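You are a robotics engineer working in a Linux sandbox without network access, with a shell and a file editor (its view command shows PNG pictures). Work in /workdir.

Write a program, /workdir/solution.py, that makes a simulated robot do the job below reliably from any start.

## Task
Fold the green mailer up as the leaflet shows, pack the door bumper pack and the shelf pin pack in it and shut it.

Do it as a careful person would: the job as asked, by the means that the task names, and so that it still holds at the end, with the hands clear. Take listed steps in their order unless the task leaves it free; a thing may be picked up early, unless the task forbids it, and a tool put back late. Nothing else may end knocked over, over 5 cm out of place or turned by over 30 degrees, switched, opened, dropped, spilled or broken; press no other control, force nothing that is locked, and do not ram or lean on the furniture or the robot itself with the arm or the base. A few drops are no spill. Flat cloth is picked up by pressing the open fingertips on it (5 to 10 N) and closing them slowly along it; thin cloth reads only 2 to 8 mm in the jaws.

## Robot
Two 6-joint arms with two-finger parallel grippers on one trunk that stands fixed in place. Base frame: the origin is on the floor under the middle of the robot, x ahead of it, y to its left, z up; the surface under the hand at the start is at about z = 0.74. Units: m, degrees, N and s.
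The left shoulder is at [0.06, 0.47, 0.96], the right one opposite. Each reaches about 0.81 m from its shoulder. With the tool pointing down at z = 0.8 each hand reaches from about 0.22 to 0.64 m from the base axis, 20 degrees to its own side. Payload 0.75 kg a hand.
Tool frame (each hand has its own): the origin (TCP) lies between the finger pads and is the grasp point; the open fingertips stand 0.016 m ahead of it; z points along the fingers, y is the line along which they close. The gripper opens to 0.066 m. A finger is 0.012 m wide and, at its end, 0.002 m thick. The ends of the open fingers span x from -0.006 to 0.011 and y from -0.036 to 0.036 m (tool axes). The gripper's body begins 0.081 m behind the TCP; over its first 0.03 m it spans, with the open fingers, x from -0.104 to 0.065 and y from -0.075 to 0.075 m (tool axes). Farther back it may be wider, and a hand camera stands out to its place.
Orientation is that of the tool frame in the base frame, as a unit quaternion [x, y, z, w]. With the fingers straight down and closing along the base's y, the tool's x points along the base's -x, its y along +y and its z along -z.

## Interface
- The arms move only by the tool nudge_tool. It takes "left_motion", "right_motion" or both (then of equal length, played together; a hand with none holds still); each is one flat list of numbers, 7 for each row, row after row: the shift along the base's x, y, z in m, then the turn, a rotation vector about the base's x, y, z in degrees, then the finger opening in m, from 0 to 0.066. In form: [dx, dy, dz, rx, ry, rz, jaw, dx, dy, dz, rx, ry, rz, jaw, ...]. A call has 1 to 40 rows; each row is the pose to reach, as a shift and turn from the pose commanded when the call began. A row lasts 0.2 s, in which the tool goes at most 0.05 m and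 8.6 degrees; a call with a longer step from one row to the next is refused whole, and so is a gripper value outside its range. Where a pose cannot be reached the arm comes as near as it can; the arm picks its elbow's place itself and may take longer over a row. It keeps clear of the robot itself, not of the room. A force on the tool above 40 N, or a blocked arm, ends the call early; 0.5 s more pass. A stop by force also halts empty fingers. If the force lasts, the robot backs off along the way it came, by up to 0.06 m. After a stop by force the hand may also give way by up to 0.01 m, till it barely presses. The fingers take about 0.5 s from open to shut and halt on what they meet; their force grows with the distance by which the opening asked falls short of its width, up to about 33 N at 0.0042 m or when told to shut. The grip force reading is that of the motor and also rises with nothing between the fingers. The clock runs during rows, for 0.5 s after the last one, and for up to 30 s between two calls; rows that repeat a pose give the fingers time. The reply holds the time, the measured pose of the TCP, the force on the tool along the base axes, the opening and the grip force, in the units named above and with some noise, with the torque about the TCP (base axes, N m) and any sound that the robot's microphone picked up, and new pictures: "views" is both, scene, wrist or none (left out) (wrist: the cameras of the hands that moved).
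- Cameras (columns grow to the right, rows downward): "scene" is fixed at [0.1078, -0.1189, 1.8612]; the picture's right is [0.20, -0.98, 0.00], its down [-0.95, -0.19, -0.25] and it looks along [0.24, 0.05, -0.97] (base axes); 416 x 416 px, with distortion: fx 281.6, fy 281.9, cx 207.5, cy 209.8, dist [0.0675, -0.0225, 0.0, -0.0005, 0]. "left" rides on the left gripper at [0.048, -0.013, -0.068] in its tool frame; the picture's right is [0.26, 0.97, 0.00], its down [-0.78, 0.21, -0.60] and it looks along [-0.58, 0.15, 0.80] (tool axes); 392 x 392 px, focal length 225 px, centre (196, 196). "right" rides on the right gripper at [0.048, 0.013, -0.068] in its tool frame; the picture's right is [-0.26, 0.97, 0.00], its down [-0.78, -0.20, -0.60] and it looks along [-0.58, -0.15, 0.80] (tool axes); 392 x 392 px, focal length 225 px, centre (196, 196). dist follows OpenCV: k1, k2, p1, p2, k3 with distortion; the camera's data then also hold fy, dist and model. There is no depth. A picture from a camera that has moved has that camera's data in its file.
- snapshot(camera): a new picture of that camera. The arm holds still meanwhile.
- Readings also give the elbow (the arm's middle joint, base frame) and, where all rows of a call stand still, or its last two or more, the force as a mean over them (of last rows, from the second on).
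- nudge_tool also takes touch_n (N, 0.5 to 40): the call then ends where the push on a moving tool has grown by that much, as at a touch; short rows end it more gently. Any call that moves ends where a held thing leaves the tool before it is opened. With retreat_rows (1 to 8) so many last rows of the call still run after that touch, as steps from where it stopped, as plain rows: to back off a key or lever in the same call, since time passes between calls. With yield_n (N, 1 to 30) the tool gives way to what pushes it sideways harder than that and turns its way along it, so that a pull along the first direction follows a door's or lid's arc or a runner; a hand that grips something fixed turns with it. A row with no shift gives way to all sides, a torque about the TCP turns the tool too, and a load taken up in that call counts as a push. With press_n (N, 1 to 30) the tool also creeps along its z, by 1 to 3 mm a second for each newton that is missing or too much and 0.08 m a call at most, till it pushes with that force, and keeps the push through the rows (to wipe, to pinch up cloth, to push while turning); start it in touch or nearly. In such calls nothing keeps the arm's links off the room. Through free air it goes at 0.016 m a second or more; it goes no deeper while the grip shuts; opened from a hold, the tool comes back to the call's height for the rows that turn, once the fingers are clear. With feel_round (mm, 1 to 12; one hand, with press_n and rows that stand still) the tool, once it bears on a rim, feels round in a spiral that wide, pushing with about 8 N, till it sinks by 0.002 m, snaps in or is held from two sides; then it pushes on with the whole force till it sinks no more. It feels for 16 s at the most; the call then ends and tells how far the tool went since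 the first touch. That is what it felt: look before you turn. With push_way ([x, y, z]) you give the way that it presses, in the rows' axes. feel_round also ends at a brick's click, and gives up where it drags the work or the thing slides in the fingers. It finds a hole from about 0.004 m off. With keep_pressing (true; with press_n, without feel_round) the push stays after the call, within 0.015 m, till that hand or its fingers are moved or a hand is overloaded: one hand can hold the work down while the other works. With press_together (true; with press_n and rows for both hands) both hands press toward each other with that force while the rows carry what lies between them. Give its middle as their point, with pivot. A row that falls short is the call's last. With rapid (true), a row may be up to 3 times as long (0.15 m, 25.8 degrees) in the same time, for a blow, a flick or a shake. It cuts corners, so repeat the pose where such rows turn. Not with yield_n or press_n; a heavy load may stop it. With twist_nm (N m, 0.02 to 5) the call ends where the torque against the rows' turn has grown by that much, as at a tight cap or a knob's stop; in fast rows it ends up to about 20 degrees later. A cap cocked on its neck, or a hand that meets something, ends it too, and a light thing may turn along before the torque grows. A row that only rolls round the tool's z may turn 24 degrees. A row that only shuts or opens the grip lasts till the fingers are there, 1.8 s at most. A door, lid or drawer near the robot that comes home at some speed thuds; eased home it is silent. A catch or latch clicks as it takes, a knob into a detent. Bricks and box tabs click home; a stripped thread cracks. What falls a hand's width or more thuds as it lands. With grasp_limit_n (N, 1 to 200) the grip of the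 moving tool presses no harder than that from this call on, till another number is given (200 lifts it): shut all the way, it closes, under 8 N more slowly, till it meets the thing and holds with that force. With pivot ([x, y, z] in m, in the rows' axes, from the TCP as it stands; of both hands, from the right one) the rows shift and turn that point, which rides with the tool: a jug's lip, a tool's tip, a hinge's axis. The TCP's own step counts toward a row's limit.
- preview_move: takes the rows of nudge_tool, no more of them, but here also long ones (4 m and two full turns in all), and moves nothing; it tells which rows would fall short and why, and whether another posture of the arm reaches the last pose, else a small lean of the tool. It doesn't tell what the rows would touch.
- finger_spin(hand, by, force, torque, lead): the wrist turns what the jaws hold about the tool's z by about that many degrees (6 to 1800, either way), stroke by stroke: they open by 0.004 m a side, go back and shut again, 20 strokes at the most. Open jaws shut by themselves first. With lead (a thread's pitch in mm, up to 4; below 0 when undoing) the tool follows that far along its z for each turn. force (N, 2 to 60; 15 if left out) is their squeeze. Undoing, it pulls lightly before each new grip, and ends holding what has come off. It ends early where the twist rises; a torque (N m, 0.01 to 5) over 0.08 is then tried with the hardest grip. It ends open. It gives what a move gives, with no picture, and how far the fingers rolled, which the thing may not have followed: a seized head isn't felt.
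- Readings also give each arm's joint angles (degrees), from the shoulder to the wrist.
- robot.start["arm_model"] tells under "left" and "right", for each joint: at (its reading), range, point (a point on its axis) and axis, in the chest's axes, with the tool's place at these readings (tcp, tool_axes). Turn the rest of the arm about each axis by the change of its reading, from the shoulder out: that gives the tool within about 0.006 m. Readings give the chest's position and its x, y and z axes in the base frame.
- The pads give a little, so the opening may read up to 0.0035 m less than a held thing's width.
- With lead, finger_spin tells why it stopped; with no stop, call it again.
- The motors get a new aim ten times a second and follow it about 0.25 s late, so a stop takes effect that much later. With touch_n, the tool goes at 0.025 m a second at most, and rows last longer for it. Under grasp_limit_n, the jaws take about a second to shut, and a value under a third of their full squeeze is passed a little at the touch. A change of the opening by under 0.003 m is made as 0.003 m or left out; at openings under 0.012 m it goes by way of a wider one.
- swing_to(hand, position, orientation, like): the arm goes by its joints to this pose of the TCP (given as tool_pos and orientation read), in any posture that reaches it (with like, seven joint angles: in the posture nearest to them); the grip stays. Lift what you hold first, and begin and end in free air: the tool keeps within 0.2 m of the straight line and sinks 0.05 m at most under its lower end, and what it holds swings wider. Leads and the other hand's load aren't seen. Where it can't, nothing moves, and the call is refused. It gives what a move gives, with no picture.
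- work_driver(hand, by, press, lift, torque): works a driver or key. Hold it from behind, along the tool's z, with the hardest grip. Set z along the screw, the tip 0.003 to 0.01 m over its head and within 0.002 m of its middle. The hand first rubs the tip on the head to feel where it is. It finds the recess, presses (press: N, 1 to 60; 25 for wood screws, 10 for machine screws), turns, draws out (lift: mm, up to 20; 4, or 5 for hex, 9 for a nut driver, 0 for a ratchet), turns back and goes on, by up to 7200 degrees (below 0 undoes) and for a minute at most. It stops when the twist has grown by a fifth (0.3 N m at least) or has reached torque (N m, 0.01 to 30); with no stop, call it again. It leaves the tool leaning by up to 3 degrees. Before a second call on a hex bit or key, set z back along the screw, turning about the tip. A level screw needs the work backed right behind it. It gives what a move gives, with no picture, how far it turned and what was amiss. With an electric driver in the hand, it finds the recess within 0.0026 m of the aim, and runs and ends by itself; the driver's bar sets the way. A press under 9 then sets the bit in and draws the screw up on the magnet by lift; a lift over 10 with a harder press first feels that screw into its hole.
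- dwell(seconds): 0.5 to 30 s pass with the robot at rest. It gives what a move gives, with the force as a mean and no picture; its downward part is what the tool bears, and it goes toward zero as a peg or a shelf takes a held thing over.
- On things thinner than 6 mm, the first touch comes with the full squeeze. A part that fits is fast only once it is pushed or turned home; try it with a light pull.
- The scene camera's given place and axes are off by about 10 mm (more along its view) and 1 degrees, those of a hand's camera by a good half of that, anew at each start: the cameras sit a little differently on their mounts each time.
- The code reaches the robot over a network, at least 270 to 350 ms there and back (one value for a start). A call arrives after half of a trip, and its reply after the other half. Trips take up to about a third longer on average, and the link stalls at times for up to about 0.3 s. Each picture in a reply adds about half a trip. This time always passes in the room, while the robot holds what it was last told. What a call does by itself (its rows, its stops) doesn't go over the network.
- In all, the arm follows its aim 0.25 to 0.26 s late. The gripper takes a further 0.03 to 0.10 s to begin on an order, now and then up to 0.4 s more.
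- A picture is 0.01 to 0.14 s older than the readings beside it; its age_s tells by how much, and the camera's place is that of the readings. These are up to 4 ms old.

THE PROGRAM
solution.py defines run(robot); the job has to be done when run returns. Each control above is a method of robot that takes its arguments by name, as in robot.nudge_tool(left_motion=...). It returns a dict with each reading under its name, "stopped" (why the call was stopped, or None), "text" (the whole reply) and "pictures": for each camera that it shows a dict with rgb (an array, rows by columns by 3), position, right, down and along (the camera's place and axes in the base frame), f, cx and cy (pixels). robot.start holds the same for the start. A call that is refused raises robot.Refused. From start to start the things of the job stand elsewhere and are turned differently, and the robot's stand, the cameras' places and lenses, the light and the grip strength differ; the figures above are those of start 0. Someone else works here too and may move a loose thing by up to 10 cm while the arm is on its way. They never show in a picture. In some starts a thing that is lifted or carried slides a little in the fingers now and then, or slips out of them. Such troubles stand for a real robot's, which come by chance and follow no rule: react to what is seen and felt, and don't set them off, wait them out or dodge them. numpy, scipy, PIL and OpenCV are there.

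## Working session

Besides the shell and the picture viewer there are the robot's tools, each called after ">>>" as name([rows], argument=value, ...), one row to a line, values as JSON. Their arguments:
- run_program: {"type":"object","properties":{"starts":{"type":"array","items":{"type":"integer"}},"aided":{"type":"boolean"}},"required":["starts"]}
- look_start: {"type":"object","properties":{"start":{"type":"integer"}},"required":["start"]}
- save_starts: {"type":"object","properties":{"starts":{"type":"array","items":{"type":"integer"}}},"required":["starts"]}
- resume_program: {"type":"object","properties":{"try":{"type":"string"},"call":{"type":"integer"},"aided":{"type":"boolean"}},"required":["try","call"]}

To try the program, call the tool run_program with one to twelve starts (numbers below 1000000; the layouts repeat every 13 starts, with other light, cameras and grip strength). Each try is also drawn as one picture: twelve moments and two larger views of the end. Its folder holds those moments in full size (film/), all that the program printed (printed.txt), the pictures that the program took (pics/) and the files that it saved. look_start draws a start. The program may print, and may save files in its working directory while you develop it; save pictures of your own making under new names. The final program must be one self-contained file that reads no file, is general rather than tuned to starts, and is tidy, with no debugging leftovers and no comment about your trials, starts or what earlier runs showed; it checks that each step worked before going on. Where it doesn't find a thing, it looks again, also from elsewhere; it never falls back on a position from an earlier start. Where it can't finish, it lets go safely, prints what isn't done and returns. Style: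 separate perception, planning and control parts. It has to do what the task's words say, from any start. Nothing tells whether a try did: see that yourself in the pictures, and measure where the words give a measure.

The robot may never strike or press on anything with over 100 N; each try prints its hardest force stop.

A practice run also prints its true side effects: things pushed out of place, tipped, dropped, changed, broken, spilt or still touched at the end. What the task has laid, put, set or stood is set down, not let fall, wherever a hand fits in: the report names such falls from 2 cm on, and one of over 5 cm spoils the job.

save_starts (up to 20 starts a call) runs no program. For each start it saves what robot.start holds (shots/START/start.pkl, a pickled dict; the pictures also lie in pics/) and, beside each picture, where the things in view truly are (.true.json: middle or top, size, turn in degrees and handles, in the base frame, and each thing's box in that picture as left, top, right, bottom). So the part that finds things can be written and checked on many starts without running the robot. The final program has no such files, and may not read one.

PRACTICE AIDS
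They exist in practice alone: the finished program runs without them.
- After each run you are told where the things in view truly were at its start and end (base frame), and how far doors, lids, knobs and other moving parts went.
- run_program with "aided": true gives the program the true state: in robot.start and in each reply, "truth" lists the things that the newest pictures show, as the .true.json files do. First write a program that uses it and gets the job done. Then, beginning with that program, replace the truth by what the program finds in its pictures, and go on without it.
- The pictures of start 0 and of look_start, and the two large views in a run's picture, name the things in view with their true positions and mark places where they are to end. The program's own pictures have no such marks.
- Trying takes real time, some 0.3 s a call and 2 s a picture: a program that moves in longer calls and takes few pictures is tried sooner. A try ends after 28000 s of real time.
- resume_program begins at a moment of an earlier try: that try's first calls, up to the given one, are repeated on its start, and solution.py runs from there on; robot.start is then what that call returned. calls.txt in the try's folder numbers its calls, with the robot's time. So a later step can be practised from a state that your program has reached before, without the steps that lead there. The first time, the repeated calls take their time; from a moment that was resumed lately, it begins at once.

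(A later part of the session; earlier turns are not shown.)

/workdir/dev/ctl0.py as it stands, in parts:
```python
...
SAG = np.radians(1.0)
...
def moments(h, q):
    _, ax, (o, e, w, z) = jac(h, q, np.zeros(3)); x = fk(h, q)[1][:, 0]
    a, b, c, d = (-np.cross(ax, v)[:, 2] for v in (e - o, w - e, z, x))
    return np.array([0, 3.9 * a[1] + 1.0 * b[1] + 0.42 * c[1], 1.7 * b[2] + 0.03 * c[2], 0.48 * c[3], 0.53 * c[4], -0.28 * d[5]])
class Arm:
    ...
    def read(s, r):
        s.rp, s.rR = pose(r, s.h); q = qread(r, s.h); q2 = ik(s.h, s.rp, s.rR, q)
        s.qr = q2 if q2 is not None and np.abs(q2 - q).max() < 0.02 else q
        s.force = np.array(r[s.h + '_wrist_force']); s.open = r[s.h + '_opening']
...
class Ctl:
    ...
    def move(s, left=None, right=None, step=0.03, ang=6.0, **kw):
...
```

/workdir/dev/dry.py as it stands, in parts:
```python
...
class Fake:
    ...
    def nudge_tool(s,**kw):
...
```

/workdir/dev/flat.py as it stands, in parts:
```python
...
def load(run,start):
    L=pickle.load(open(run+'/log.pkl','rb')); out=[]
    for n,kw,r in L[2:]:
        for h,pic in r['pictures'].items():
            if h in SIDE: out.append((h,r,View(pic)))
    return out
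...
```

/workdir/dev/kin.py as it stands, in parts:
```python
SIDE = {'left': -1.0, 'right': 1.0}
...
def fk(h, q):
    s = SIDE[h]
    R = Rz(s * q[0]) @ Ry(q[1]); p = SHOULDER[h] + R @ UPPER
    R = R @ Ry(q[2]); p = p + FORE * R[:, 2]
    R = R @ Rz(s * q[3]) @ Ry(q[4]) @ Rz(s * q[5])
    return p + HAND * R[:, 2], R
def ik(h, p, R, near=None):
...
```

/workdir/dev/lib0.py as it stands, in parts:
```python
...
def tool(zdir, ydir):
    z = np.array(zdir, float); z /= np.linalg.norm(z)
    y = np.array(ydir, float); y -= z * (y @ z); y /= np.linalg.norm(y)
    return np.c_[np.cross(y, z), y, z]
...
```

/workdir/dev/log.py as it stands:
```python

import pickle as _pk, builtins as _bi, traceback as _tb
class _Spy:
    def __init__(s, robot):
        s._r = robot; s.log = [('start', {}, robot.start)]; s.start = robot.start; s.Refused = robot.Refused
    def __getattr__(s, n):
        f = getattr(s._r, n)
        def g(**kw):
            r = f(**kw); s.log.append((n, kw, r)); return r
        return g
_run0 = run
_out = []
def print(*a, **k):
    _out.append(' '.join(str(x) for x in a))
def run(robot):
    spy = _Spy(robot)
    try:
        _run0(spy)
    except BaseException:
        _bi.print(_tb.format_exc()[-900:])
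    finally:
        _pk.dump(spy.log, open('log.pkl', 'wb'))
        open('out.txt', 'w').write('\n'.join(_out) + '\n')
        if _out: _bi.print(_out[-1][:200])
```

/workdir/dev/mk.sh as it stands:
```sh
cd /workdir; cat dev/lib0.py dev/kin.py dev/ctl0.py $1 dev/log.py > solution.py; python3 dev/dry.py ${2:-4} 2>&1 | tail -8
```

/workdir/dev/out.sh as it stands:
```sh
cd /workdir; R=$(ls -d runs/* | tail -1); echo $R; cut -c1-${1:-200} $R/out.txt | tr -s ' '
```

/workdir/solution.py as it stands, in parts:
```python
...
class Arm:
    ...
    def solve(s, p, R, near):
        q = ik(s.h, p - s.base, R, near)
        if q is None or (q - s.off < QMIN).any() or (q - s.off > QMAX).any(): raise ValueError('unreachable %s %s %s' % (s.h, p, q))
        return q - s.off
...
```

```bash
cd /workdir; cat > dev/e8.py <<'E'
def run(robot):
    b = Ctl(robot); rng = np.random.default_rng(1)
    R0 = {'left': tool([0.1, -0.55, -1], [0, 1, 0]), 'right': tool([0.1, 0.8, -1], [0, 1, 0])}
    c0 = {'left': np.array([0.38, 0.09, 0.80]), 'right': np.array([0.38, -0.2, 0.80])}
    b.move(left=[(c0['left'], R0['left'])], right=[(c0['right'], R0['right'])])
    def send(rows):
        args = {}
        for h in SIDE:
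            a = b.a[h]; P = [fk(h, q) for q in rows[h]]
            args[h + '_motion'] = [float(x) for p, R in P for x in np.r_[p - a.cp, Rot.from_matrix(R @ a.cR.T).as_rotvec(degrees=True), 0.066]]
            a.cp, a.cR = P[-1]
        r = robot.nudge_tool(**args)
        for a in b.a.values(): a.read(r)
    D = np.radians([0.17, 0.95, 0.6, 0.25, 0.25, 0.2])
    cur = {h: c0[h] for h in SIDE}; E = {h: np.zeros(6) for h in SIDE}
    for mode in ('none', 'play', 'play2', 'dith1.5', 'dith2.5', 'slow1.3'):
        errs = {h: [] for h in SIDE}; dq = {h: [] for h in SIDE}
        for k in range(12):
            rows = {}; tgt = {}
            for h in SIDE:
                a = b.a[h]; tgt[h] = c0[h] + rng.uniform(-0.012, 0.012, 3); out = []
                q = ik(h, cur[h], R0[h], a.qr)
                for i in range(1, 7):
                    q1 = ik(h, cur[h] + (tgt[h] - cur[h]) * min(1, [0, .25, .5, .7, .85, .95, 1][i]), R0[h], q)
                    if mode == 'play': E[h] = np.clip(E[h] + 6 * (q1 - q), -D, D)
                    elif mode == 'play2': E[h] = np.clip(E[h] + 20 * (q1 - q), -D, D) * [0, 1, 1, .6, .6, .6]
                    else: E[h] = np.zeros(6)
                    q = q1; out.append(q + E[h] - SAG * moments(h, q))
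                if mode.startswith('dith'):
                    out += [out[-1] + D * float(mode[4:]) * w for w in (1, -1, .9, -.8, .7, -.6, .5, -.4, 0)]
                if mode.startswith('slow'):
                    out += [out[-1] + D * float(mode[4:]) * w for w in (1, 1, -.9, -.9, .8, .8, -.7, -.7, 0)]
                rows[h] = out; cur[h] = tgt[h]; a.q = q
            send(rows)
            for h in SIDE: errs[h].append(1e3 * (b.a[h].rp - tgt[h])); dq[h].append(np.degrees(b.a[h].qr - b.a[h].q))
        for h in SIDE: print(mode, h, 'mean', np.mean(errs[h], 0).round(1), 'std', np.std(errs[h], 0).round(2), 'dq', np.mean(dq[h], 0).round(2), np.std(dq[h], 0).round(2))
E
sh dev/mk.sh dev/e8.py
```

```text
    f=Fake(int(sys.argv[1])); g['_run0'](f); print('dry ok',f.n,'calls',round(f.r['time']),'s')
                              ~~~~~~~~~~^^^
  File "<string>", line 214, in run
  File "<string>", line 192, in send
  File "/workdir/dev/dry.py", line 16, in nudge_tool
    assert np.linalg.norm(np.diff(mm[:,:3],axis=0),axis=1).max()<=.05
           ^^^^^^^^^^^^^^^^^^^^^^^^^^^^^^^^^^^^^^^^^^^^^^^^^^^^^^^^^^
AssertionError
```

>>> run_program(starts=[4])

```text
start 4: the program ran to its end; ended at 123 s after 50 calls; force stops 0; side effects: none; picture: runs/012_start4/film.png
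truly, at the start (base frame, m): green mailer middle [0.334, 0.038, 0.741], turned -94.0 degrees; door bumper pack middle [0.454, -0.21, 0.749], turned 110.0 degrees; green mailer inside top [0.338, 0.038, 0.743], turned -94.0 degrees; shelf pin pack middle [0.48, 0.357, 0.749], turned -172.0 degrees; green mailer right outer wall middle [0.323, -0.097, 0.741], turned to 0.0 degrees (shut 90.0, open 0.0); green mailer right wall top middle [0.321, -0.131, 0.741], turned to 0.0 degrees (shut 90.0, open 0.0); green mailer right back ear middle [0.418, -0.098, 0.741], turned to 0.0 degrees (shut 90.0, open 0.0); green mailer right inner wall middle [0.318, -0.166, 0.741], turned to 0.0 degrees (shut 90.0, open 0.0); green mailer right front ear middle [0.23, -0.083, 0.741], turned to -0.0 degrees (shut 90.0, open 0.0); green mailer back wall middle [0.429, 0.031, 0.741], turned to -0.0 degrees (shut 90.0, open 0.0); green mailer front wall middle [0.239, 0.045, 0.741], turned to 0.0 degrees (shut 90.0, open 0.0); green mailer left wall top middle [0.347, 0.207, 0.741], turned to 0.0 degrees (shut 90.0, open 0.0); green mailer right lid wing middle [0.515, -0.092, 0.741], turned to 0.0 degrees (shut 90.0, open 0.0); green mailer left inner wall middle [0.349, 0.241, 0.741], turned to 0.0 degrees (shut 90.0, open 0.0); green mailer left outer wall middle [0.344, 0.173, 0.741], turned to 0.0 degrees (shut 90.0, open 0.0); green mailer lid middle [0.523, 0.023, 0.741], turned to -0.0 degrees (shut 90.0, open 0.0)
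truly, at the end (base frame, m): green mailer middle [0.334, 0.038, 0.741], turned -94.0 degrees; door bumper pack middle [0.454, -0.21, 0.749], turned 110.0 degrees; green mailer inside top [0.338, 0.038, 0.743], turned -94.0 degrees; shelf pin pack middle [0.48, 0.357, 0.749], turned -172.0 degrees; green mailer right inner wall middle [0.318, -0.166, 0.741], turned to 0.0 degrees (shut 90.0, open 0.0); green mailer back wall middle [0.429, 0.031, 0.741], turned to -0.0 degrees (shut 90.0, open 0.0); green mailer left back ear middle [0.437, 0.159, 0.741], turned to 0.0 degrees (shut 90.0, open 0.0); green mailer left outer wall middle [0.344, 0.173, 0.741], turned to 0.0 degrees (shut 90.0, open 0.0); green mailer right wall top middle [0.321, -0.131, 0.741], turned to 0.0 degrees (shut 90.0, open 0.0); green mailer right back ear middle [0.418, -0.098, 0.741], turned to 0.0 degrees (shut 90.0, open 0.0); green mailer right outer wall middle [0.323, -0.097, 0.741], turned to 0.0 degrees (shut 90.0, open 0.0); green mailer left wall top middle [0.347, 0.207, 0.741], turned to 0.0 degrees (shut 90.0, open 0.0); green mailer left inner wall middle [0.349, 0.241, 0.741], turned to 0.0 degrees (shut 90.0, open 0.0); green mailer left lid wing middle [0.533, 0.139, 0.741], turned to 0.0 degrees (shut 90.0, open 0.0); green mailer lid middle [0.523, 0.023, 0.741], turned to -0.0 degrees (shut 90.0, open 0.0); green mailer front wall middle [0.239, 0.045, 0.741], turned to 0.0 degrees (shut 90.0, open 0.0)
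truly, parts that move: green mailer right outer wall turns from 90 (shut) to 0 (open) degrees: 0 at the start, 0 to 0 on the way, 0 at the end; green mailer right wall top turns from 90 (shut) to 0 (open) degrees: 0 at the start, 0 to 0 on the way, 0 at the end; green mailer right back ear turns from 90 (shut) to 0 (open) degrees: 0 at the start, 0 to 0 on the way, 0 at the end; green mailer right inner wall turns from 90 (shut) to 0 (open) degrees: 0 at the start, 0 to 0 on the way, 0 at the end; green mailer right front ear turns from 90 (shut) to 0 (open) degrees: -0 at the start, -0 to -0 on the way, -0 at the end; green mailer back wall turns from 90 (shut) to 0 (open) degrees: -0 at the start, -0 to -0 on the way, -0 at the end; green mailer front wall turns from 90 (shut) to 0 (open) degrees: 0 at the start, 0 to 0 on the way, 0 at the end; green mailer left wall top turns from 90 (shut) to 0 (open) degrees: 0 at the start, 0 to 0 on the way, 0 at the end
Traceback (most recent call last):
  File "solution.py", line 234, in run
    _run0(spy)
    ~~~~~^^^^^
  File "solution.py", line 214, in run
    send(rows)
    ~~~~^^^^^^
  File "solution.py", line 192, in send
    r = robot.nudge_tool(**args)
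  File "solution.py", line 225, in g
    r = f(**kw); s.log.append((n, kw, r)); return r
Refused: row 8 steps farther than a row can; nothing moved

dith1.5 right mean [-0.6 -0.2  0.5] std [1.19 0.81 0.73] dq [-0.1  -0.1   0.39  1.15  0.11 -1.53] [0.14 0.08 0.2  0.3  0.11 0.33]
```

```bash
cd /workdir; sh dev/out.sh
```

```text
runs/012_start4
none left mean [-0.4 0.4 1.2] std [1.36 2.09 4.27] dq [ 0.11 -0.29 0.22 -0.46 -0.19 0.46] [0.2 0.63 0.43 0.25 0.16 0.3 ]
none right mean [-0.2 0.4 1.2] std [1.74 1.38 3.18] dq [-0.06 -0.14 0.21 0.79 0.16 -1.13] [0.16 0.6 0.47 0.23 0.22 0.29]
play left mean [0.1 0. 1.9] std [1.15 0.87 1.64] dq [ 0.05 -0.32 0.16 -0.18 -0.17 0.05] [0.09 0.22 0.24 0.38 0.12 0.44]
play right mean [-1. -0. 0.4] std [1.01 0.69 2.06] dq [-0.11 -0.08 0.41 1.27 0.21 -1.6 ] [0.11 0.33 0.2 0.35 0.16 0.38]
play2 left mean [ 0.6 -0.4 2.6] std [1.48 1.43 1.47] dq [ 0.04 -0.37 0.11 -0.08 -0.17 -0.07] [0.2 0.18 0.27 0.35 0.19 0.36]
play2 right mean [-0.1 0.1 1.5] std [1.53 1.05 2.08] dq [-0.1 -0.22 0.37 1.27 0.11 -1.63] [0.21 0.33 0.25 0.24 0.2 0.29]
dith1.5 left mean [0.8 0.4 2.1] std [1. 1.33 1.82] dq [-0.05 -0.33 0.14 -0.12 -0.14 -0.1 ] [0.17 0.21 0.16 0.4 0.17 0.49]
dith1.5 right mean [-0.6 -0.2 0.5] std [1.19 0.81 0.73] dq [-0.1 -0.1 0.39 1.15 0.11 -1.53] [0.14 0.08 0.2 0.3 0.11 0.33]
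```

```bash
cd /workdir; cat > /tmp/a.py <<'E'
exec(open('dev/lib0.py').read()); exec(open('dev/kin.py').read()); exec(open('dev/ctl0.py').read())
np.set_printoptions(precision=2,suppress=True,linewidth=200)
L=pickle.load(open('runs/012_start4/log.pkl','rb'))
for h in ('left','right'):
  a=Arm(h,L[0][2]); cp,cR=a.cp.copy(),a.cR.copy(); out=[]
  for n,kw,r in L[1:]:
    m=np.array(kw[h+'_motion']).reshape(-1,7); cp=cp+m[-1,:3]; cR=Rot.from_rotvec(m[-1,3:6],degrees=True).as_matrix()@cR
    q0=a.qr; a.read(r); qc=ik(h,cp,cR,a.qr)
    out.append(np.r_[np.degrees(a.qr-q0),np.degrees(a.qr-qc)-moments(h,qc)])
  out=np.array(out)[1:37]
  for j in (0,1,2,4):
    o=out[np.argsort(out[:,j])]; print(h,j,' '.join('%.2f:%.2f'%(x[j],x[6+j]) for x in o))
print(L[5][2]['text'])
E
python3 /tmp/a.py
```

```text
left 0 -3.29:0.12 -2.41:0.22 -2.28:0.33 -2.03:0.09 -1.51:0.23 -1.41:0.16 -1.24:0.26 -1.15:0.31 -0.98:0.26 -0.86:0.28 -0.27:0.40 -0.24:0.18 -0.21:0.33 -0.12:0.19 -0.09:0.22 -0.09:0.30 -0.01:-0.08 0.00:-0.04 0.08:0.10 0.08:-0.09 0.12:0.05 0.13:-0.09 0.32:-0.02 0.39:0.06 0.44:-0.29 0.71:-0.20 0.88:-0.11 1.07:-0.06 1.28:0.00 1.37:-0.14 1.42:-0.16 1.44:-0.22 1.62:-0.26 2.02:-0.03 2.07:-0.05 2.49:-0.25
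left 1 -3.13:0.33 -2.67:0.45 -2.33:0.52 -2.30:0.66 -2.04:0.42 -1.87:0.39 -1.77:0.29 -1.43:0.30 -1.42:0.48 -1.27:0.52 -1.04:0.37 -0.99:0.54 -0.45:0.42 -0.41:0.46 -0.30:0.58 -0.11:0.32 -0.08:0.28 -0.04:-1.04 -0.02:-0.35 0.00:-0.81 0.01:-0.81 0.03:-0.98 0.09:-0.25 0.25:-1.14 0.33:-1.12 0.65:-1.18 0.69:-1.06 0.72:-1.14 0.81:-1.07 1.82:-1.02 1.96:-1.42 2.09:-1.04 2.26:-1.05 2.62:-1.18 2.82:-1.21 4.22:-1.06
left 2 -3.90:0.49 -3.74:0.41 -3.71:0.99 -3.58:0.87 -3.17:0.44 -3.05:0.43 -2.83:0.49 -2.69:0.49 -2.47:0.55 -2.23:0.37 -1.93:0.43 -1.85:0.53 -1.43:0.66 -1.41:0.42 -1.35:0.64 -1.17:0.44 -1.10:0.40 -1.07:0.66 -0.64:0.59 -0.61:0.51 0.75:-0.09 1.24:-0.62 1.33:-0.20 1.62:-0.35 1.87:-0.25 2.03:-0.41 2.63:-0.41 3.24:-0.12 3.39:-0.05 3.42:-0.43 3.48:-0.18 3.64:-0.10 3.90:-0.09 4.64:-0.32 4.99:-0.32 5.87:-0.14
left 4 -4.34:-0.11 -2.57:-0.25 -2.51:0.07 -2.26:-0.05 -2.12:-0.20 -2.10:-0.24 -1.98:-0.12 -1.95:-0.01 -1.95:-0.30 -1.59:0.07 -1.22:-0.33 -0.80:0.09 -0.76:0.19 -0.68:-0.04 -0.49:0.12 -0.47:-0.08 -0.31:0.19 -0.27:-0.17 0.09:0.11 0.18:0.02 0.35:-0.44 0.73:-0.44 0.79:-0.44 0.87:-0.42 0.95:-0.65 1.25:-0.14 1.36:-0.36 1.42:-0.31 1.61:-0.20 1.64:-0.35 1.68:-0.30 2.06:-0.05 2.52:-0.24 2.64:-0.18 3.47:-0.42 3.54:-0.42
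right 0 -3.91:0.20 -2.78:0.11 -2.60:0.09 -1.77:-0.01 -1.59:-0.06 -1.26:0.17 -1.14:-0.08 -1.12:0.27 -1.07:0.12 -0.87:0.26 -0.80:-0.01 -0.71:0.22 -0.69:0.20 -0.47:-0.02 -0.45:-0.05 -0.22:0.09 -0.03:0.12 0.05:-0.20 0.07:-0.35 0.10:-0.25 0.15:-0.47 0.36:-0.24 0.38:-0.21 0.44:-0.28 0.50:-0.16 0.86:-0.36 0.92:-0.07 1.01:-0.24 1.14:-0.04 1.18:-0.32 1.24:-0.20 1.53:-0.11 2.21:-0.14 2.81:-0.38 3.15:-0.18 3.39:-0.26
right 1 -4.18:0.55 -3.81:0.78 -3.36:0.57 -2.09:0.49 -1.44:0.60 -1.37:0.67 -1.21:0.53 -1.20:0.66 -1.19:0.37 -0.99:0.40 -0.91:0.68 -0.84:0.45 -0.69:0.55 -0.23:0.57 -0.14:0.80 -0.13:0.55 -0.11:0.51 -0.10:0.22 0.04:-0.37 0.04:0.32 0.04:-0.71 0.06:-0.46 0.22:-0.44 0.38:-0.70 0.39:-0.44 0.46:-0.83 0.52:-0.64 1.18:-0.61 1.26:-0.70 1.89:-0.68 2.02:-0.69 2.54:-0.75 2.80:-0.89 2.99:-0.71 3.23:-0.88 4.00:-0.94
right 2 -4.62:0.79 -2.96:1.18 -2.90:0.75 -2.67:0.48 -2.41:0.64 -2.30:0.61 -1.85:0.64 -1.81:0.62 -1.66:0.74 -1.40:0.85 -1.07:0.91 -0.98:0.94 -0.85:0.88 -0.84:0.51 -0.77:0.69 -0.71:0.90 -0.15:-0.29 -0.09:0.28 -0.04:0.42 0.02:-0.47 0.43:-0.27 0.59:0.08 0.70:-0.01 0.78:0.13 1.01:-0.25 1.25:-0.05 1.31:0.09 1.74:-0.21 1.93:-0.23 2.02:-0.15 2.12:0.02 2.40:-0.40 2.41:-0.11 2.48:-0.16 2.87:-0.07 4.17:-0.12
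right 4 -1.71:0.37 -1.66:0.49 -1.17:0.15 -1.12:0.49 -1.04:0.35 -0.81:0.42 -0.79:0.22 -0.67:0.58 -0.62:0.45 -0.44:0.11 -0.44:0.48 -0.43:0.25 -0.32:0.33 -0.21:0.50 -0.16:0.52 -0.15:-0.25 -0.11:0.18 0.04:-0.05 0.06:0.13 0.07:0.37 0.08:-0.08 0.12:-0.44 0.16:0.08 0.21:-0.19 0.35:0.06 0.51:0.15 0.51:0.05 0.57:0.08 0.58:-0.04 1.03:0.08 1.08:-0.37 1.16:0.03 1.18:0.04 1.27:0.06 1.56:0.27 2.26:-0.08
time: 10.7
left_tool_pos: [0.3717, 0.0894, 0.7992]
left_orientation: [0.01, 0.969, -0.241, 0.046]
left_wrist_force: [-0.4, -0.8, -2.0]
left_ft_torque: [-0.03, -0.06, 0.07]
left_opening: 0.066
left_grip_force: 0.1
left_joint angles: [44.2, 30.1, 0.0, 105.5, 39.3, 26.0, 10.1]
left_elbow: [0.2049, 0.329, 1.1898]
right_tool_pos: [0.3726, -0.2024, 0.8072]
right_orientation: [-0.016, 0.943, 0.33, 0.042]
right_wrist_force: [-0.1, -0.6, -2.2]
right_ft_torque: [0.05, 0.04, 0.0]
right_opening: 0.066
right_grip_force: 0.0
right_joint angles: [25.6, 22.3, 0.0, 124.9, 75.0, 33.4, -41.9]
right_elbow: [0.212, -0.397, 1.215]
left joints allow a turn about the tool's z of: [180.0, -160.0]
right joints allow a turn about the tool's z of: [210.0, -130.0]
chest position: [0.0, -0.0, 0.9601]
chest axes: [[1.0, 0.0, 0.0], [0.0, 1.0, 0.0], [0.0, 0.0, 1.0]]
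```

```bash
mkdir -p /workdir/src; cd /workdir
cat > src/a_head.py <<'E'
"""Folds the green mailer, packs the two packs in it and shuts it.

Lengths are in mm, angles of card and tool in degrees, joint angles in radians.
The parts: geometry, perception, planning, control, and the job itself.
"""
import cv2
import numpy as np
from scipy.ndimage import map_coordinates
from scipy.optimize import least_squares
from scipy.spatial.transform import Rotation

HANDS = ('left', 'right')
SIDE = {'left': -1.0, 'right': 1.0}
OTHER = {'left': 'right', 'right': 'left'}
TABLE = 740.0
X, Y, Z = np.eye(3)


class Trouble(Exception):
    """A step did not go as planned."""


# ======================================================================= geometry

def sind(angle):
    return np.sin(np.radians(angle))


def cosd(angle):
    return np.cos(np.radians(angle))


def wrap(angle, period=360.0):
    return (angle + period / 2) % period - period / 2


def unit(vector):
    vector = np.asarray(vector, float)
    return vector / np.linalg.norm(vector, axis=-1, keepdims=True)


def turn(vector):
    """Rotation matrix of a rotation vector in radians."""
    angle = float(np.sqrt(np.dot(vector, vector)))
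    if angle < 1e-12:
        return np.eye(3)
    x, y, z = np.asarray(vector) / angle
    cross = np.array([[0, -z, y], [z, 0, -x], [-y, x, 0]])
    return np.eye(3) + np.sin(angle) * cross + (1 - np.cos(angle)) * cross @ cross


def about(axis, angle):
    return turn(np.radians(angle) * np.asarray(axis, float))


def turn_between(start, end):
    """Rotation vector (radians, base axes) that takes one orientation to the other."""
    return Rotation.from_matrix(end @ start.T).as_rotvec()


def tool_axes(along, camera_side):
    """Tool orientation with the fingers along one direction and the camera toward another."""
    z = unit(along)
    x = unit(camera_side - z * np.dot(camera_side, z))
    return np.c_[x, np.cross(z, x), z]


E
cat > src/b_arm.py <<'E'
SHOULDER = {'left': np.array([60.0, 470.0, 960.0]), 'right': np.array([60.0, -470.0, 960.0])}
UPPER_ARM, FOREARM, WRIST_TO_TCP, TCP_TO_TIP = np.array([60.0, 0.0, 300.0]), 300.0, 199.4, 16.0
JOINT_LOW = np.radians([-170, -100, 6, -165, 8, -170])
JOINT_HIGH = np.radians([170, 67, 172, 165, 120, 170])
OPEN = 66.0


def arm_links(hand, q):
    """Joint axes, elbow, wrist and tool orientation at these joint angles."""
    side = SIDE[hand]
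    axes = turn(side * q[0] * Z) @ turn(q[1] * Y)
    pitch = axes[:, 1]
    elbow = SHOULDER[hand] + axes @ UPPER_ARM
    axes = axes @ turn(q[2] * Y)
    forearm = axes[:, 2]
    axes = axes @ turn(side * q[3] * Z) @ turn(q[4] * Y)
    joints = np.array([side * Z, pitch, pitch, side * forearm, axes[:, 1], side * axes[:, 2]])
    return joints, elbow, elbow + FOREARM * forearm, axes @ turn(side * q[5] * Z)


def forward(hand, q):
    """Place of the TCP and orientation of the tool."""
    _, _, wrist, axes = arm_links(hand, q)
    return wrist + WRIST_TO_TCP * axes[:, 2], axes


def inverse(hand, tcp, axes, near=None):
    """Joint angles for a TCP pose (wrist bent forward, or nearest to `near`); None if too far."""
    side = SIDE[hand]
    wrist = tcp - WRIST_TO_TCP * axes[:, 2] - SHOULDER[hand]
    upper, crank = np.linalg.norm(UPPER_ARM), np.arctan2(UPPER_ARM[0], UPPER_ARM[2])
    cosine = (wrist @ wrist - upper ** 2 - FOREARM ** 2) / (2 * upper * FOREARM)
    if abs(cosine) >= 1:
        return None
    waist, bend = np.arctan2(wrist[1], wrist[0]), np.arccos(cosine)
    lift = (np.arctan2(np.hypot(*wrist[:2]), wrist[2]) - crank
            - np.arctan2(FOREARM * np.sin(bend), upper + FOREARM * cosine))
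    rest = (turn(waist * Z) @ turn((lift + bend + crank) * Y)).T @ axes
    choices = [np.array([side * waist, lift, bend + crank,
                         side * np.arctan2(way * rest[1, 2], way * rest[0, 2]),
                         way * np.arccos(np.clip(rest[2, 2], -1, 1)),
                         side * np.arctan2(way * rest[2, 1], -way * rest[2, 0])]) for way in (1, -1)]
    return choices[0] if near is None else min(choices, key=lambda q: np.abs(q - near).sum())


def jacobian(hand, q, point):
    """Motion of a point on the tool (3 rows) and turn of the tool (3 rows) by each joint."""
    joints, elbow, wrist, _ = arm_links(hand, q)
    pivots = np.array([SHOULDER[hand], SHOULDER[hand], elbow, wrist, wrist, wrist])
    return np.c_[np.cross(joints, point - pivots), joints].T


def weight_sag(hand, q):
    """How far the arm's own weight turns each soft joint."""
    joints, elbow, wrist, axes = arm_links(hand, q)
    upper, fore, along, across = (-np.cross(joints, lever)[:, 2] for lever in (
        (elbow - SHOULDER[hand]) / 1000, (wrist - elbow) / 1000, axes[:, 2], axes[:, 0]))
    return np.radians([0, 3.9 * upper[1] + fore[1] + 0.42 * along[1], 1.7 * fore[2] + 0.03 * along[2],
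                       0.48 * along[3], 0.53 * along[4], -0.28 * across[5]])


def read_joints(reply, hand):
    """Joint angles of a reply, refined by the finer reading of the tool's place."""
    q = np.radians(np.delete(reply[hand + '_joint angles'], 2))
    tcp = 1000 * np.array(reply[hand + '_tool_pos'])
    slope = jacobian(hand, q, tcp)[:3]
    return q + slope.T @ np.linalg.solve(slope @ slope.T + 2e3 * np.eye(3), tcp - forward(hand, q)[0])


class Calibration:
    """How one arm and its camera truly stand, against what the readings say."""

    def __init__(self, hand, values=None):
        self.hand = hand
        self.values = np.zeros(15) if values is None else values
        self.joints, self.base = np.radians(self.values[:6]), self.values[6:9]

    def tip(self, q):
        """True place of the point between the fingertips, and true tool orientation."""
        tcp, axes = forward(self.hand, q + self.joints)
        return tcp + self.base + TCP_TO_TIP * axes[:, 2], axes

    def joints_for(self, tip, axes):
        """Joint readings at which the fingertips truly stand so; None if out of reach."""
        q = inverse(self.hand, tip - TCP_TO_TIP * axes[:, 2] - self.base, axes)
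        if q is None or (q - self.joints < JOINT_LOW).any() or (q - self.joints > JOINT_HIGH).any():
            return None
        return q - self.joints


E
cat > src/f_ctl.py <<'E'
# ======================================================================= control

class Goal:
    """A point on a hand's way. What is left out stays as it was; `push` is the force to exert."""

    def __init__(self, tip=None, axes=None, jaw=None, push=None):
        self.tip, self.axes, self.jaw, self.push = tip, axes, jaw, push


class Servo:
    """Aims one soft arm: learns its joints' friction, its sag and the offset of its command."""

    GIVE = np.radians([0.3, 0.15, 0.18, 0.8, 0.8, 1.0]) / 1000

    def __init__(self, hand, reply):
        self.hand, self.calibration = hand, Calibration(hand)
        self.model = np.r_[np.radians([0.17, 0.72, 0.43, 0.25, 0.2, 0.2]), np.ones(6), np.zeros(6)]
        self.doubt = np.diag(np.r_[np.radians([0.05, 0.15, 0.1, 0.08, 0.05, 0.05]), np.full(6, 0.2),
                                   np.zeros(6)] ** 2)
        self.jaw = OPEN
        self.read(reply)
        self.restart()

    def read(self, reply):
        self.q = read_joints(reply, self.hand)
        self.force = np.array(reply[self.hand + '_wrist_force'])
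        self.opening = 1000 * reply[self.hand + '_opening']

    def restart(self):
        """Starts afresh from the readings, with the command known only roughly."""
        self.aim, self.way, self.push = self.q, np.zeros(6), np.zeros(3)
        self.command = forward(self.hand, self.q - weight_sag(self.hand, self.q))
        self.model[12:] = self.doubt[12:] = self.doubt[:, 12:] = 0
        self.doubt[12:, 12:] = np.diag(np.r_[8, 8, 10, np.radians([1.5] * 3)] ** 2)

    def now(self):
        return self.calibration.tip(self.q)

    def aimed(self):
        return self.calibration.tip(self.aim)

    def miss(self):
        return self.now()[0] - self.aimed()[0]

    def _drift(self, q, way):
        """Linear map from the model to how far the joints come to rest off their command."""
        tcp, axes = forward(self.hand, q)
        slope = jacobian(self.hand, q, tcp)
        slope[3:] = axes.T @ slope[3:]
        return np.c_[-np.diag(way), np.diag(weight_sag(self.hand, q)), np.linalg.inv(slope)]

    def row(self, q, way, push):
        """The command that brings the joints to q, moving that way and pushing so."""
        tcp, axes = forward(self.hand, q)
        load = self.GIVE * (push @ jacobian(self.hand, q, tcp + TCP_TO_TIP * axes[:, 2])[:3])
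        tcp, axes = forward(self.hand, q + load - self._drift(q, way)[:, :12] @ self.model[:12])
        return tcp - self.model[12:15], axes @ turn(-self.model[15:]), load

    def rows(self, path):
        """Commands for a path of (joints, jaw, push), with each joint's friction made up for."""
        way, rows = self.way, []
        last = self.aim + self.row(self.aim, way, self.push)[2]
        for q, jaw, push in path:
            strain = q + self.row(q, way, push)[2]
            moves = np.abs(strain - last) > np.radians(0.04)
            way, last = np.where(moves, np.sign(strain - last), way), np.where(moves, strain, last)
            rows.append((self.row(q, way, push)[:2], q, way, jaw, push))
        return rows

    def learn(self, before):
        """Kalman update after a move through free air."""
        travel = np.abs(self.q - before)
        self.doubt[12:, 12:] += np.diag(np.r_[[1.0] * 3, np.radians([0.3] * 3)] ** 2) * min(travel.sum(), 1)
        slope = self._drift(self.q, self.way)
        noise = np.radians([0.11, 0.12, 0.15, 0.3, 0.15, 0.3]) + self.model[:6] * (travel < np.radians(0.08))
        gain = self.doubt @ slope.T @ np.linalg.inv(slope @ self.doubt @ slope.T + np.diag(noise ** 2))
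        self.model = self.model + gain @ (self.q - self.aim)
        self.doubt = self.doubt - gain @ slope @ self.doubt
        self.aim = self.q


class Hands:
    """Moves both hands along ways of goals."""

    def __init__(self, robot):
        self.robot, self.reply = robot, robot.start
        self.servo = {hand: Servo(hand, robot.start) for hand in HANDS}

    def __getitem__(self, hand):
        return self.servo[hand]

    def path(self, hand, goals, step, by_joints):
        """Cuts a way into rows of (joints, jaw, push)."""
        servo = self.servo[hand]
        (tip, axes), q, jaw, push, path = servo.aimed(), servo.aim, servo.jaw, servo.push, []
        for goal in goals:
            end = tip if goal.tip is None else goal.tip
            end_axes = axes if goal.axes is None else goal.axes
            end_push = push if goal.push is None else np.asarray(goal.push, float)
            jaw = jaw if goal.jaw is None else goal.jaw
            end_q, spin = servo.calibration.joints_for(end, end_axes), turn_between(axes, end_axes)
            if end_q is None:
                raise Trouble('the %s hand cannot reach %s' % (hand, np.round(end)))
            swing = np.abs(end_q - q) @ [1, 1, 1, 0.5, 1, 0.5] if by_joints else np.linalg.norm(spin)
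            count = max(1, int(np.ceil(max(np.linalg.norm(end - tip) / step, np.degrees(swing) / 5,
                                           np.linalg.norm(end_push - push) / 4) - 1e-6)))
            for share in np.arange(1, count + 1) / count:
                between = q + share * (end_q - q) if by_joints else servo.calibration.joints_for(
                    tip + share * (end - tip), turn(share * spin) @ axes)
                if between is None:
                    raise Trouble('the %s hand cannot get to %s' % (hand, np.round(end)))
                path.append((between, jaw, push + share * (end_push - push)))
            tip, axes, q, push = end, end_axes, end_q, end_push
        return path

    def move(self, ways, step=5.0, free=False, by_joints=False, **options):
        """Plays the ways (hand: goals). Moves through free air end gently and are learnt from."""
        paths = {hand: self.path(hand, goals, step, by_joints) for hand, goals in ways.items()}
        before = {hand: self.servo[hand].q for hand in paths}
        for hand, path in paths.items():
            if free:
                start, (end, jaw, push) = path[-2][0] if len(path) > 1 else self.servo[hand].aim, path[-1]
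                path[-1:] = [(end + share * (start - end), jaw, push) for share in (0.45, 0.15, 0)]
        rows = {hand: self.servo[hand].rows(path) for hand, path in paths.items()}
        length = max(map(len, rows.values()))
        for first in range(0, length, 40):
            last = min(first + 40, length)
            self._play({hand: [part[min(i, len(part) - 1)] for i in range(first, last)]
                        for hand, part in rows.items()}, options if last == length else {})
        for hand in paths if free else ():
            self.servo[hand].learn(before[hand])
        return self.reply

    def _play(self, rows, options):
        motions = {}
        for hand, part in rows.items():
            tcp, axes = self.servo[hand].command
            motions[hand + '_motion'] = [float(value) for (end, end_axes), _, _, jaw, _ in part for value in np.r_[
                (end - tcp) / 1000, np.degrees(turn_between(axes, end_axes)), jaw / 1000]]
        self.reply = self.robot.nudge_tool(**motions, **options)
        for hand, part in rows.items():
            servo = self.servo[hand]
            servo.command, servo.aim, servo.way, servo.jaw, servo.push = part[-1]
        for servo in self.servo.values():
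            servo.read(self.reply)
        if self.reply['stopped'] or 'out of reach' in self.reply['text']:
            for servo in self.servo.values():
                servo.restart()
            raise Trouble('the move was cut short: %s' % (self.reply['stopped'] or 'out of reach'))


E
cat > dev/x0.py <<'E'
np.set_printoptions(precision=1, suppress=True, linewidth=200)
def truth(r): return {t['name'].replace('green mailer ', ''): t for t in r.get('truth', [])}
SHORT = lambda n: ''.join(w[0] for w in n.split()) if n != 'lid' else 'lid'
def show(r, tag=''):
    T = truth(r); m = T.get('green mailer')
    print('   T', tag, m and (m['centre'], m['yaw'], m['tilt']), ' '.join('%s=%.0f' % (SHORT(n), t['now']) for n, t in sorted(T.items()) if 'now' in t and abs(t['now']) > 0.6))
def rd(b, h, M=np.eye(3), tag=''):
    s = b[h]; print('%6.1f' % b.reply['time'], tag, h, 'miss', M.T @ s.miss(), 'z %.1f' % (s.now()[0][2] - TABLE), 'F', M.T @ s.force, 'op', s.opening)
def cal4(b):
    b['left'].calibration = Calibration('left', np.array([-0.2, 0, .4, .6, -2.6, -2.0, -6.1, .7, .6, -2.9, 5.1, 2.7, .1, .2, .3]))
    b['right'].calibration = Calibration('right', np.array([.7, 0, .2, -2.5, .5, 2.2, 2.1, 1.9, -1.2, 1.2, .3, .8, .6, .2, .4]))
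E
cat > dev/dry.py <<'E'
# dry run: a robot with play that only checks the rows
import sys,pickle,numpy as np
from scipy.spatial.transform import Rotation as Rot
g={}; exec(compile(open('solution.py').read(),'solution.py','exec'),g)
class Fake:
    class Refused(Exception): pass
    dry=True
    def __init__(s,n):
        s.start=pickle.load(open(f'shots/{n}/start.pkl','rb')); s.r=dict(s.start); s.p={};s.R={}; s.n=0; s.q={}
        for h in ('left','right'):
            q=s.q[h]=g['read_joints'](s.start,h); s.p[h],s.R[h]=g['forward'](h,q-g['weight_sag'](h,q))
    def nudge_tool(s,**kw):
        s.r=dict(s.r); s.n+=1; D=np.radians([.17,.72,.43,.25,.2,.2])
        for h in ('left','right'):
            if h+'_motion' in kw:
                m=np.array(kw[h+'_motion']).reshape(-1,7); mm=np.r_[np.zeros((1,7)),m]
                assert np.linalg.norm(np.diff(mm[:,:3],axis=0),axis=1).max()<=.05
                rr=Rot.from_rotvec(mm[:,3:6],degrees=True); a=np.degrees((rr[1:]*rr[:-1].inv()).magnitude()).max(); assert a<=8.6,a
                for i in range(len(m)):
                    p=s.p[h]+1e3*m[i,:3]; R=rr[i+1].as_matrix()@s.R[h]
                    q=g['inverse'](h,p,R,s.q[h]); q=q+g['weight_sag'](h,q); s.q[h]=np.clip(s.q[h],q-D,q+D)
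                s.p[h],s.R[h]=p,R; q=s.q[h]; p,R=g['forward'](h,q)
                s.r[h+'_tool_pos']=list(p/1e3); s.r[h+'_orientation']=list(Rot.from_matrix(R).as_quat()); s.r[h+'_joint angles']=list(np.insert(np.degrees(q),2,0)); s.r[h+'_opening']=m[-1,6]
        s.r['time']+=.2*len(m)+.9; s.r['text']=''
        return s.r
    def snapshot(s,camera): return s.r
    def dwell(s,seconds): return s.r
    def preview_move(s,**k): return s.r
f=Fake(int(sys.argv[1])); g['_run0'](f); print('dry ok',f.n,'calls',round(f.r['time']),'s')
if len(sys.argv)>2: print('\n'.join(g['_out']))
E
cat > dev/b.sh <<'E'
cd /workdir; cat src/[a-f]_*.py dev/x0.py $1 dev/log.py > solution.py; python3 dev/dry.py ${2:-4} $3 2>&1 | tail -${4:-6}
E
cat > dev/e9.py <<'E'
def run(robot):
    b = Hands(robot); cal4(b)
    M = about(Z, -94.4); c = np.array([333.75, 37.93, 740])
    W = lambda u, v, w: c + M @ np.array([u, v, w])
    U, V, _ = M.T
    RL = tool_axes(-Z + 0.4 * U, -U)
    tipL = W(-10, 28, 3)
    def at(phi, rad, lean, hinge=99.9, vv=95, off=0.0, dz=0.0):
        d = U * cosd(phi) + Z * sind(phi); n = -U * sind(phi) + Z * cosd(phi)
        R = tool_axes(-Z * cosd(lean) - U * sind(lean), -V)
        return W(hinge, vv, 1.5 + dz) + d * rad - n * off, R, d
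    p, R, d = at(0, 70, 25)
    b.move({'left': [Goal(tipL + 120 * Z, RL, 66)], 'right': [Goal(p + 120 * Z, R, 0)]}, 30, free=True, by_joints=True)
    for dz in (60, 25, 10):
        b.move({'left': [Goal(tipL + dz * Z)], 'right': [Goal(p + dz * Z)]}, 20, free=True)
        print(dz, b['left'].now()[0] - tipL - dz * Z, b['right'].now()[0] - p - dz * Z, np.degrees(b['right'].q))
    b.move({'left': [Goal(tipL + 2 * Z), Goal(push=-15 * Z)]}, 4); rd(b, 'left', M)
    L = 60.4
    p, R, d = at(0, L + 8, 25, dz=-1.5 + 0.8)
    b.move({'right': [Goal(p + 4 * Z)]}, 3, free=True); rd(b, 'right', M)
    b.move({'right': [Goal(p), Goal(push=-3 * Z), Goal()]}, 2, views='wrist'); rd(b, 'right', M, 'down'); show(b.reply)
    p, R, d = at(0, L + 2, 25, dz=-1.5 + 0.8)
    b.move({'right': [Goal(p), Goal(push=-2 * Z - 6 * d), Goal()]}, 2, views='wrist'); rd(b, 'right', M, 'in'); show(b.reply)
    for a0 in (0, 12, 24):
        way = []
        for a in np.linspace(a0, a0 + 12, 6)[1:]:
            p, R, d = at(a, L + 2, 25); way.append(Goal(p, push=-6 * d))
        b.move({'right': way}, views='wrist'); rd(b, 'right', M, a); show(b.reply)
    b.move({'right': [Goal(at(36, L + 15, 25)[0], push=0 * Z)]}, 4, views='wrist'); show(b.reply, 'released')
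    for top in (50, 90, 120, 150):
        b.move({'right': [Goal(at(0, L + 20, 25, dz=25)[0]), Goal(*at(0, L + 15, 30, dz=3)[:2])]}, 15, free=True)
        way = [Goal(at(0, 50, 30, dz=3)[0])] + [Goal(at(a, 48, 30, off=3.5)[0]) for a in np.arange(12, top + 1, 6)]
        b.move({'right': way}, 7, views='wrist'); rd(b, 'right', M, top); show(b.reply)
        b.move({'right': way[-2::-2] + [Goal(at(0, L + 20, 30, dz=25)[0])]}, 20, views='wrist'); show(b.reply, 'released')
    robot.dwell(seconds=20); show(robot.snapshot(camera='right'), 'later')
    p, R, d = at(0, 140, 25, 103.2, 0)
    b.move({'right': [Goal(p + 40 * Z, R), Goal(p + 10 * Z)]}, 20, free=True)
    L = 130.8
    p, R, d = at(0, L + 8, 25, 103.2, 0, dz=-0.7)
    b.move({'right': [Goal(p + 4 * Z)]}, 3, free=True); rd(b, 'right', M)
    b.move({'right': [Goal(p), Goal(push=-3 * Z), Goal()]}, 2, views='wrist'); rd(b, 'right', M, 'down'); show(b.reply)
    p, R, d = at(0, L + 2, 25, 103.2, 0, dz=-0.7)
    b.move({'right': [Goal(p), Goal(push=-2 * Z - 6 * d), Goal()]}, 2, views='wrist'); rd(b, 'right', M, 'in'); show(b.reply)
    for a0 in (0, 12, 24):
        way = []
        for a in np.linspace(a0, a0 + 12, 6)[1:]:
            p, R, d = at(a, 66, 25, 170, 0); way.append(Goal(p, push=-6 * d))
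        b.move({'right': way}, views='wrist'); rd(b, 'right', M, a); show(b.reply)
    b.move({'right': [Goal(at(36, 80, 25, 170, 0)[0], push=0 * Z)]}, 4, views='wrist'); show(b.reply, 'released')
E
sh dev/b.sh dev/e9.py 4 v 12
```

```text
  71.8  right miss [0. 0. 0.] z 4.8 F [-0.7 -0.3 -0.9] op 0.0
  73.7 down right miss [ 1.1 -0.8 -1.4] z -0.6 F [-0.7 -0.3 -0.9] op 0.0
   T  None 
  75.8 in right miss [-3.7 -1.8  1.2] z 2.0 F [-0.7 -0.3 -0.9] op 0.0
   T  None 
  77.7 12.0 right miss [-3.7 -1.4  1.5] z 16.7 F [-0.7 -0.3 -0.9] op 0.0
   T  None 
  79.6 24.0 right miss [-2.9 -1.6  0.6] z 29.0 F [-0.7 -0.3 -0.9] op 0.0
   T  None 
  81.5 36.0 right miss [-2.  -1.8 -0.2] z 40.1 F [-0.7 -0.3 -0.9] op 0.0
   T  None 
   T released None 
```

>>> run_program(starts=[4], aided=true)

```text
start 4: the program ran to its end; ended at 106 s after 34 calls; force stops 0; side effects: spares is still touched; picture: runs/013_start4/film.png
truly, at the start (base frame, m): green mailer middle [0.334, 0.038, 0.741], turned -94.0 degrees; door bumper pack middle [0.454, -0.21, 0.749], turned 110.0 degrees; green mailer inside top [0.338, 0.038, 0.743], turned -94.0 degrees; shelf pin pack middle [0.48, 0.357, 0.749], turned -172.0 degrees; green mailer right outer wall middle [0.323, -0.097, 0.741], turned to 0.0 degrees (shut 90.0, open 0.0); green mailer right wall top middle [0.321, -0.131, 0.741], turned to 0.0 degrees (shut 90.0, open 0.0); green mailer right back ear middle [0.418, -0.098, 0.741], turned to 0.0 degrees (shut 90.0, open 0.0); green mailer right inner wall middle [0.318, -0.166, 0.741], turned to 0.0 degrees (shut 90.0, open 0.0); green mailer right front ear middle [0.23, -0.083, 0.741], turned to -0.0 degrees (shut 90.0, open 0.0); green mailer back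 wall middle [0.429, 0.031, 0.741], turned to -0.0 degrees (shut 90.0, open 0.0); green mailer front wall middle [0.239, 0.045, 0.741], turned to 0.0 degrees (shut 90.0, open 0.0); green mailer left wall top middle [0.347, 0.207, 0.741], turned to 0.0 degrees (shut 90.0, open 0.0); green mailer right lid wing middle [0.515, -0.092, 0.741], turned to 0.0 degrees (shut 90.0, open 0.0); green mailer left inner wall middle [0.349, 0.241, 0.741], turned to 0.0 degrees (shut 90.0, open 0.0); green mailer left outer wall middle [0.344, 0.173, 0.741], turned to 0.0 degrees (shut 90.0, open 0.0); green mailer lid middle [0.523, 0.023, 0.741], turned to -0.0 degrees (shut 90.0, open 0.0)
truly, at the end (base frame, m): green mailer middle [0.334, 0.038, 0.741], turned -94.0 degrees; door bumper pack middle [0.454, -0.21, 0.749], turned 110.0 degrees; green mailer inside top [0.338, 0.038, 0.743], turned -94.0 degrees; shelf pin pack middle [0.48, 0.357, 0.749], turned -172.0 degrees; green mailer back wall middle [0.429, 0.031, 0.741], turned to 0.0 degrees (shut 90.0, open 0.0); green mailer right inner wall middle [0.318, -0.165, 0.741], turned to 0.0 degrees (shut 90.0, open 0.0); green mailer right wall top middle [0.321, -0.131, 0.741], turned to -0.0 degrees (shut 90.0, open 0.0); green mailer left outer wall middle [0.344, 0.173, 0.742], turned to 0.0 degrees (shut 90.0, open 0.0); green mailer right outer wall middle [0.323, -0.096, 0.741], turned to 0.0 degrees (shut 90.0, open 0.0); green mailer front wall middle [0.239, 0.046, 0.742], turned to 0.0 degrees (shut 90.0, open 0.0); green mailer left back ear middle [0.437, 0.159, 0.741], turned to 0.0 degrees (shut 90.0, open 0.0); green mailer left wall top middle [0.347, 0.208, 0.742], turned to -0.0 degrees (shut 90.0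, open 0.0); green mailer right back ear middle [0.418, -0.097, 0.741], turned to 0.0 degrees (shut 90.0, open 0.0); green mailer right front ear middle [0.23, -0.083, 0.742], turned to 0.0 degrees (shut 90.0, open 0.0); green mailer lid middle [0.522, 0.024, 0.741], turned to -0.0 degrees (shut 90.0, open 0.0); green mailer left front ear middle [0.249, 0.174, 0.742], turned to -0.0 degrees (shut 90.0, open 0.0)
truly, parts that move: green mailer right outer wall turns from 90 (shut) to 0 (open) degrees: 0 at the start, 0 to 0 on the way, 0 at the end; green mailer right wall top turns from 90 (shut) to 0 (open) degrees: 0 at the start, 0 to 0 on the way, -0 at the end; green mailer right back ear turns from 90 (shut) to 0 (open) degrees: 0 at the start, 0 to 0 on the way, 0 at the end; green mailer right inner wall turns from 90 (shut) to 0 (open) degrees: 0 at the start, 0 to 0 on the way, 0 at the end; green mailer right front ear turns from 90 (shut) to 0 (open) degrees: -0 at the start, -0 to -0 on the way, 0 at the end; green mailer back wall turns from 90 (shut) to 0 (open) degrees: -0 at the start, -0 to -0 on the way, 0 at the end; green mailer front wall turns from 90 (shut) to 0 (open) degrees: 0 at the start, 0 to 0 on the way, 0 at the end; green mailer left wall top turns from 90 (shut) to 0 (open) degrees: 0 at the start, 0 to 0 on the way, -0 at the end
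   T released ([0.334, 0.038, 0.741], -94.0, 0)
```

```bash
cd /workdir; sh dev/out.sh
```

```text
runs/013_start4
60 [1.6 0.1 1. ] [-0.3 -2.2 0.5] [ 33.6 28.1 103. 35.5 36.8 11.7]
25 [-0.2 -1.2 0.9] [-0.2 0.2 0.2] [ 33.9 32.9 102.9 39.1 33. 7.3]
10 [-2.1 1.9 -0. ] [2.1 1. 1.3] [ 33.9 34.9 102.7 40.9 31. 5.2]
 14.4 left miss [-1.7 0.1 0.8] z 5.8 F [ 2.9 0.8 15.8] op 65.60000000000001
 16.2 right miss [0. 0. 0.] z 2.6 F [-0.2 -1.8 1.2] op 0.0
 17.9 down right miss [ 0.8 -1.9 -1.4] z -0.6 F [0.2 0.1 5.3] op 0.0
 T ([0.334, 0.038, 0.741], -94.0, 0) 
 20.1 in right miss [-8. -0.7 3.4] z 4.2 F [-0.3 0.9 -1. ] op 0.0
 T ([0.334, 0.038, 0.741], -94.0, 0) 
 22.2 12.0 right miss [-7.4 -0.2 3.9] z 18.4 F [-2. 2.3 -3.3] op 0.0
 T ([0.334, 0.038, 0.741], -94.0, 0) 
 24.2 24.0 right miss [-3.6 -4.1 -1.4] z 25.5 F [-0.1 -0.7 -2.4] op 0.0
 T ([0.334, 0.038, 0.741], -94.0, 0) 
 26.2 36.0 right miss [-2.6 -4.3 -1.8] z 36.4 F [-0.1 -0.7 -3.6] op 0.0
 T ([0.334, 0.038, 0.741], -94.0, 0) 
 T released ([0.334, 0.038, 0.741], -94.0, 0) 
 33.3 50 right miss [ 1.1 -0.6 -1.1] z 33.7 F [ 0.3 -0.3 -2.4] op 0.0
 T ([0.334, 0.038, 0.741], -94.0, 0) 
 T released ([0.334, 0.038, 0.741], -94.0, 0) 
 42.0 90 right miss [ 0.1 0.5 -0.3] z 49.2 F [ 3.5 -2.6 0.6] op 0.0
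 T ([0.334, 0.038, 0.741], -94.0, 0) 
 T released ([0.334, 0.038, 0.741], -94.0, 0) 
 52.3 120 right miss [0. 0.1 0.1] z 44.9 F [ 3.1 -3.7 0.3] op 0.0
 T ([0.334, 0.038, 0.741], -94.0, 0) 
 T released ([0.334, 0.038, 0.741], -94.0, 0) 
 64.1 150 right miss [0.3 1.6 1.1] z 29.6 F [ 3. -2.3 1.1] op 0.0
 T ([0.334, 0.038, 0.741], -94.0, 0) 
 T released ([0.334, 0.038, 0.741], -94.0, 0) 
 T later ([0.334, 0.038, 0.741], -94.0, 0) 
 93.8 right miss [0. 0. 0.] z 5.5 F [ 1.6 -0.4 1.7] op 0.0
 95.6 down right miss [ 1.2 -1.4 -1.3] z -0.5 F [-0.8 -1. 8.4] op 0.0
 T ([0.334, 0.038, 0.741], -94.0, 0) 
 97.8 in right miss [-4.4 0.3 2.2] z 3.0 F [ 0.3 0.9 -1.7] op 0.0
 T ([0.334, 0.038, 0.741], -94.0, 0) 
 99.8 12.0 right miss [-4.9 0.9 1.2] z 16.4 F [-0.9 -0.7 -2.7] op 0.0
 T ([0.334, 0.038, 0.741], -94.0, 0) 
 101.8 24.0 right miss [-2.8 -0.4 0.3] z 28.6 F [-0.5 -0.6 -3.3] op 0.0
 T ([0.334, 0.038, 0.741], -94.0, 0) 
 103.8 36.0 right miss [-1.6 -1.2 -0.7] z 39.6 F [-0.5 -0.9 -2.3] op 0.0
 T ([0.334, 0.038, 0.741], -94.0, 0) 
 T released ([0.334, 0.038, 0.741], -94.0, 0) 
```

```bash
cd /workdir; python3 - <<'E'
s=open('dev/e9.py').read()
s=s.replace("Goal(push=-3 * Z)","Goal(push=-4 * Z)")
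s=s.replace("p, R, d = at(0, L + 2, 25, dz=-1.5 + 0.8)","p, R, d = at(0, L - 5, 25, dz=-1.5 + 0.8)")
s=s.replace("p, R, d = at(0, L + 2, 25, 103.2, 0, dz=-0.7)","p, R, d = at(0, L - 5, 25, 103.2, 0, dz=-0.7)")
s=s.replace("[Goal(p), Goal(push=-2 * Z - 6 * d), Goal()]","[Goal(p), Goal()]")
s=s.replace("at(a, L + 2, 25); way.append(Goal(p, push=-6 * d))","at(a, L - 5, 25); way.append(Goal(p, push=0 * d))")
s=s.replace("at(a, 66, 25, 170, 0); way.append(Goal(p, push=-6 * d))","at(a, 59, 25, 170, 0); way.append(Goal(p, push=0 * d))")
s=s.replace("show(b.reply, 'released')\n    for top","show(b.reply, 'released')\n    if 'right back ear' in truth(b.reply) and truth(b.reply)['right back ear']['now'] < 3: return\n    for top")
open('dev/e9.py','w').write(s)
E
sh dev/b.sh dev/e9.py 4
```

```text
dry ok 32 calls 85 s
```

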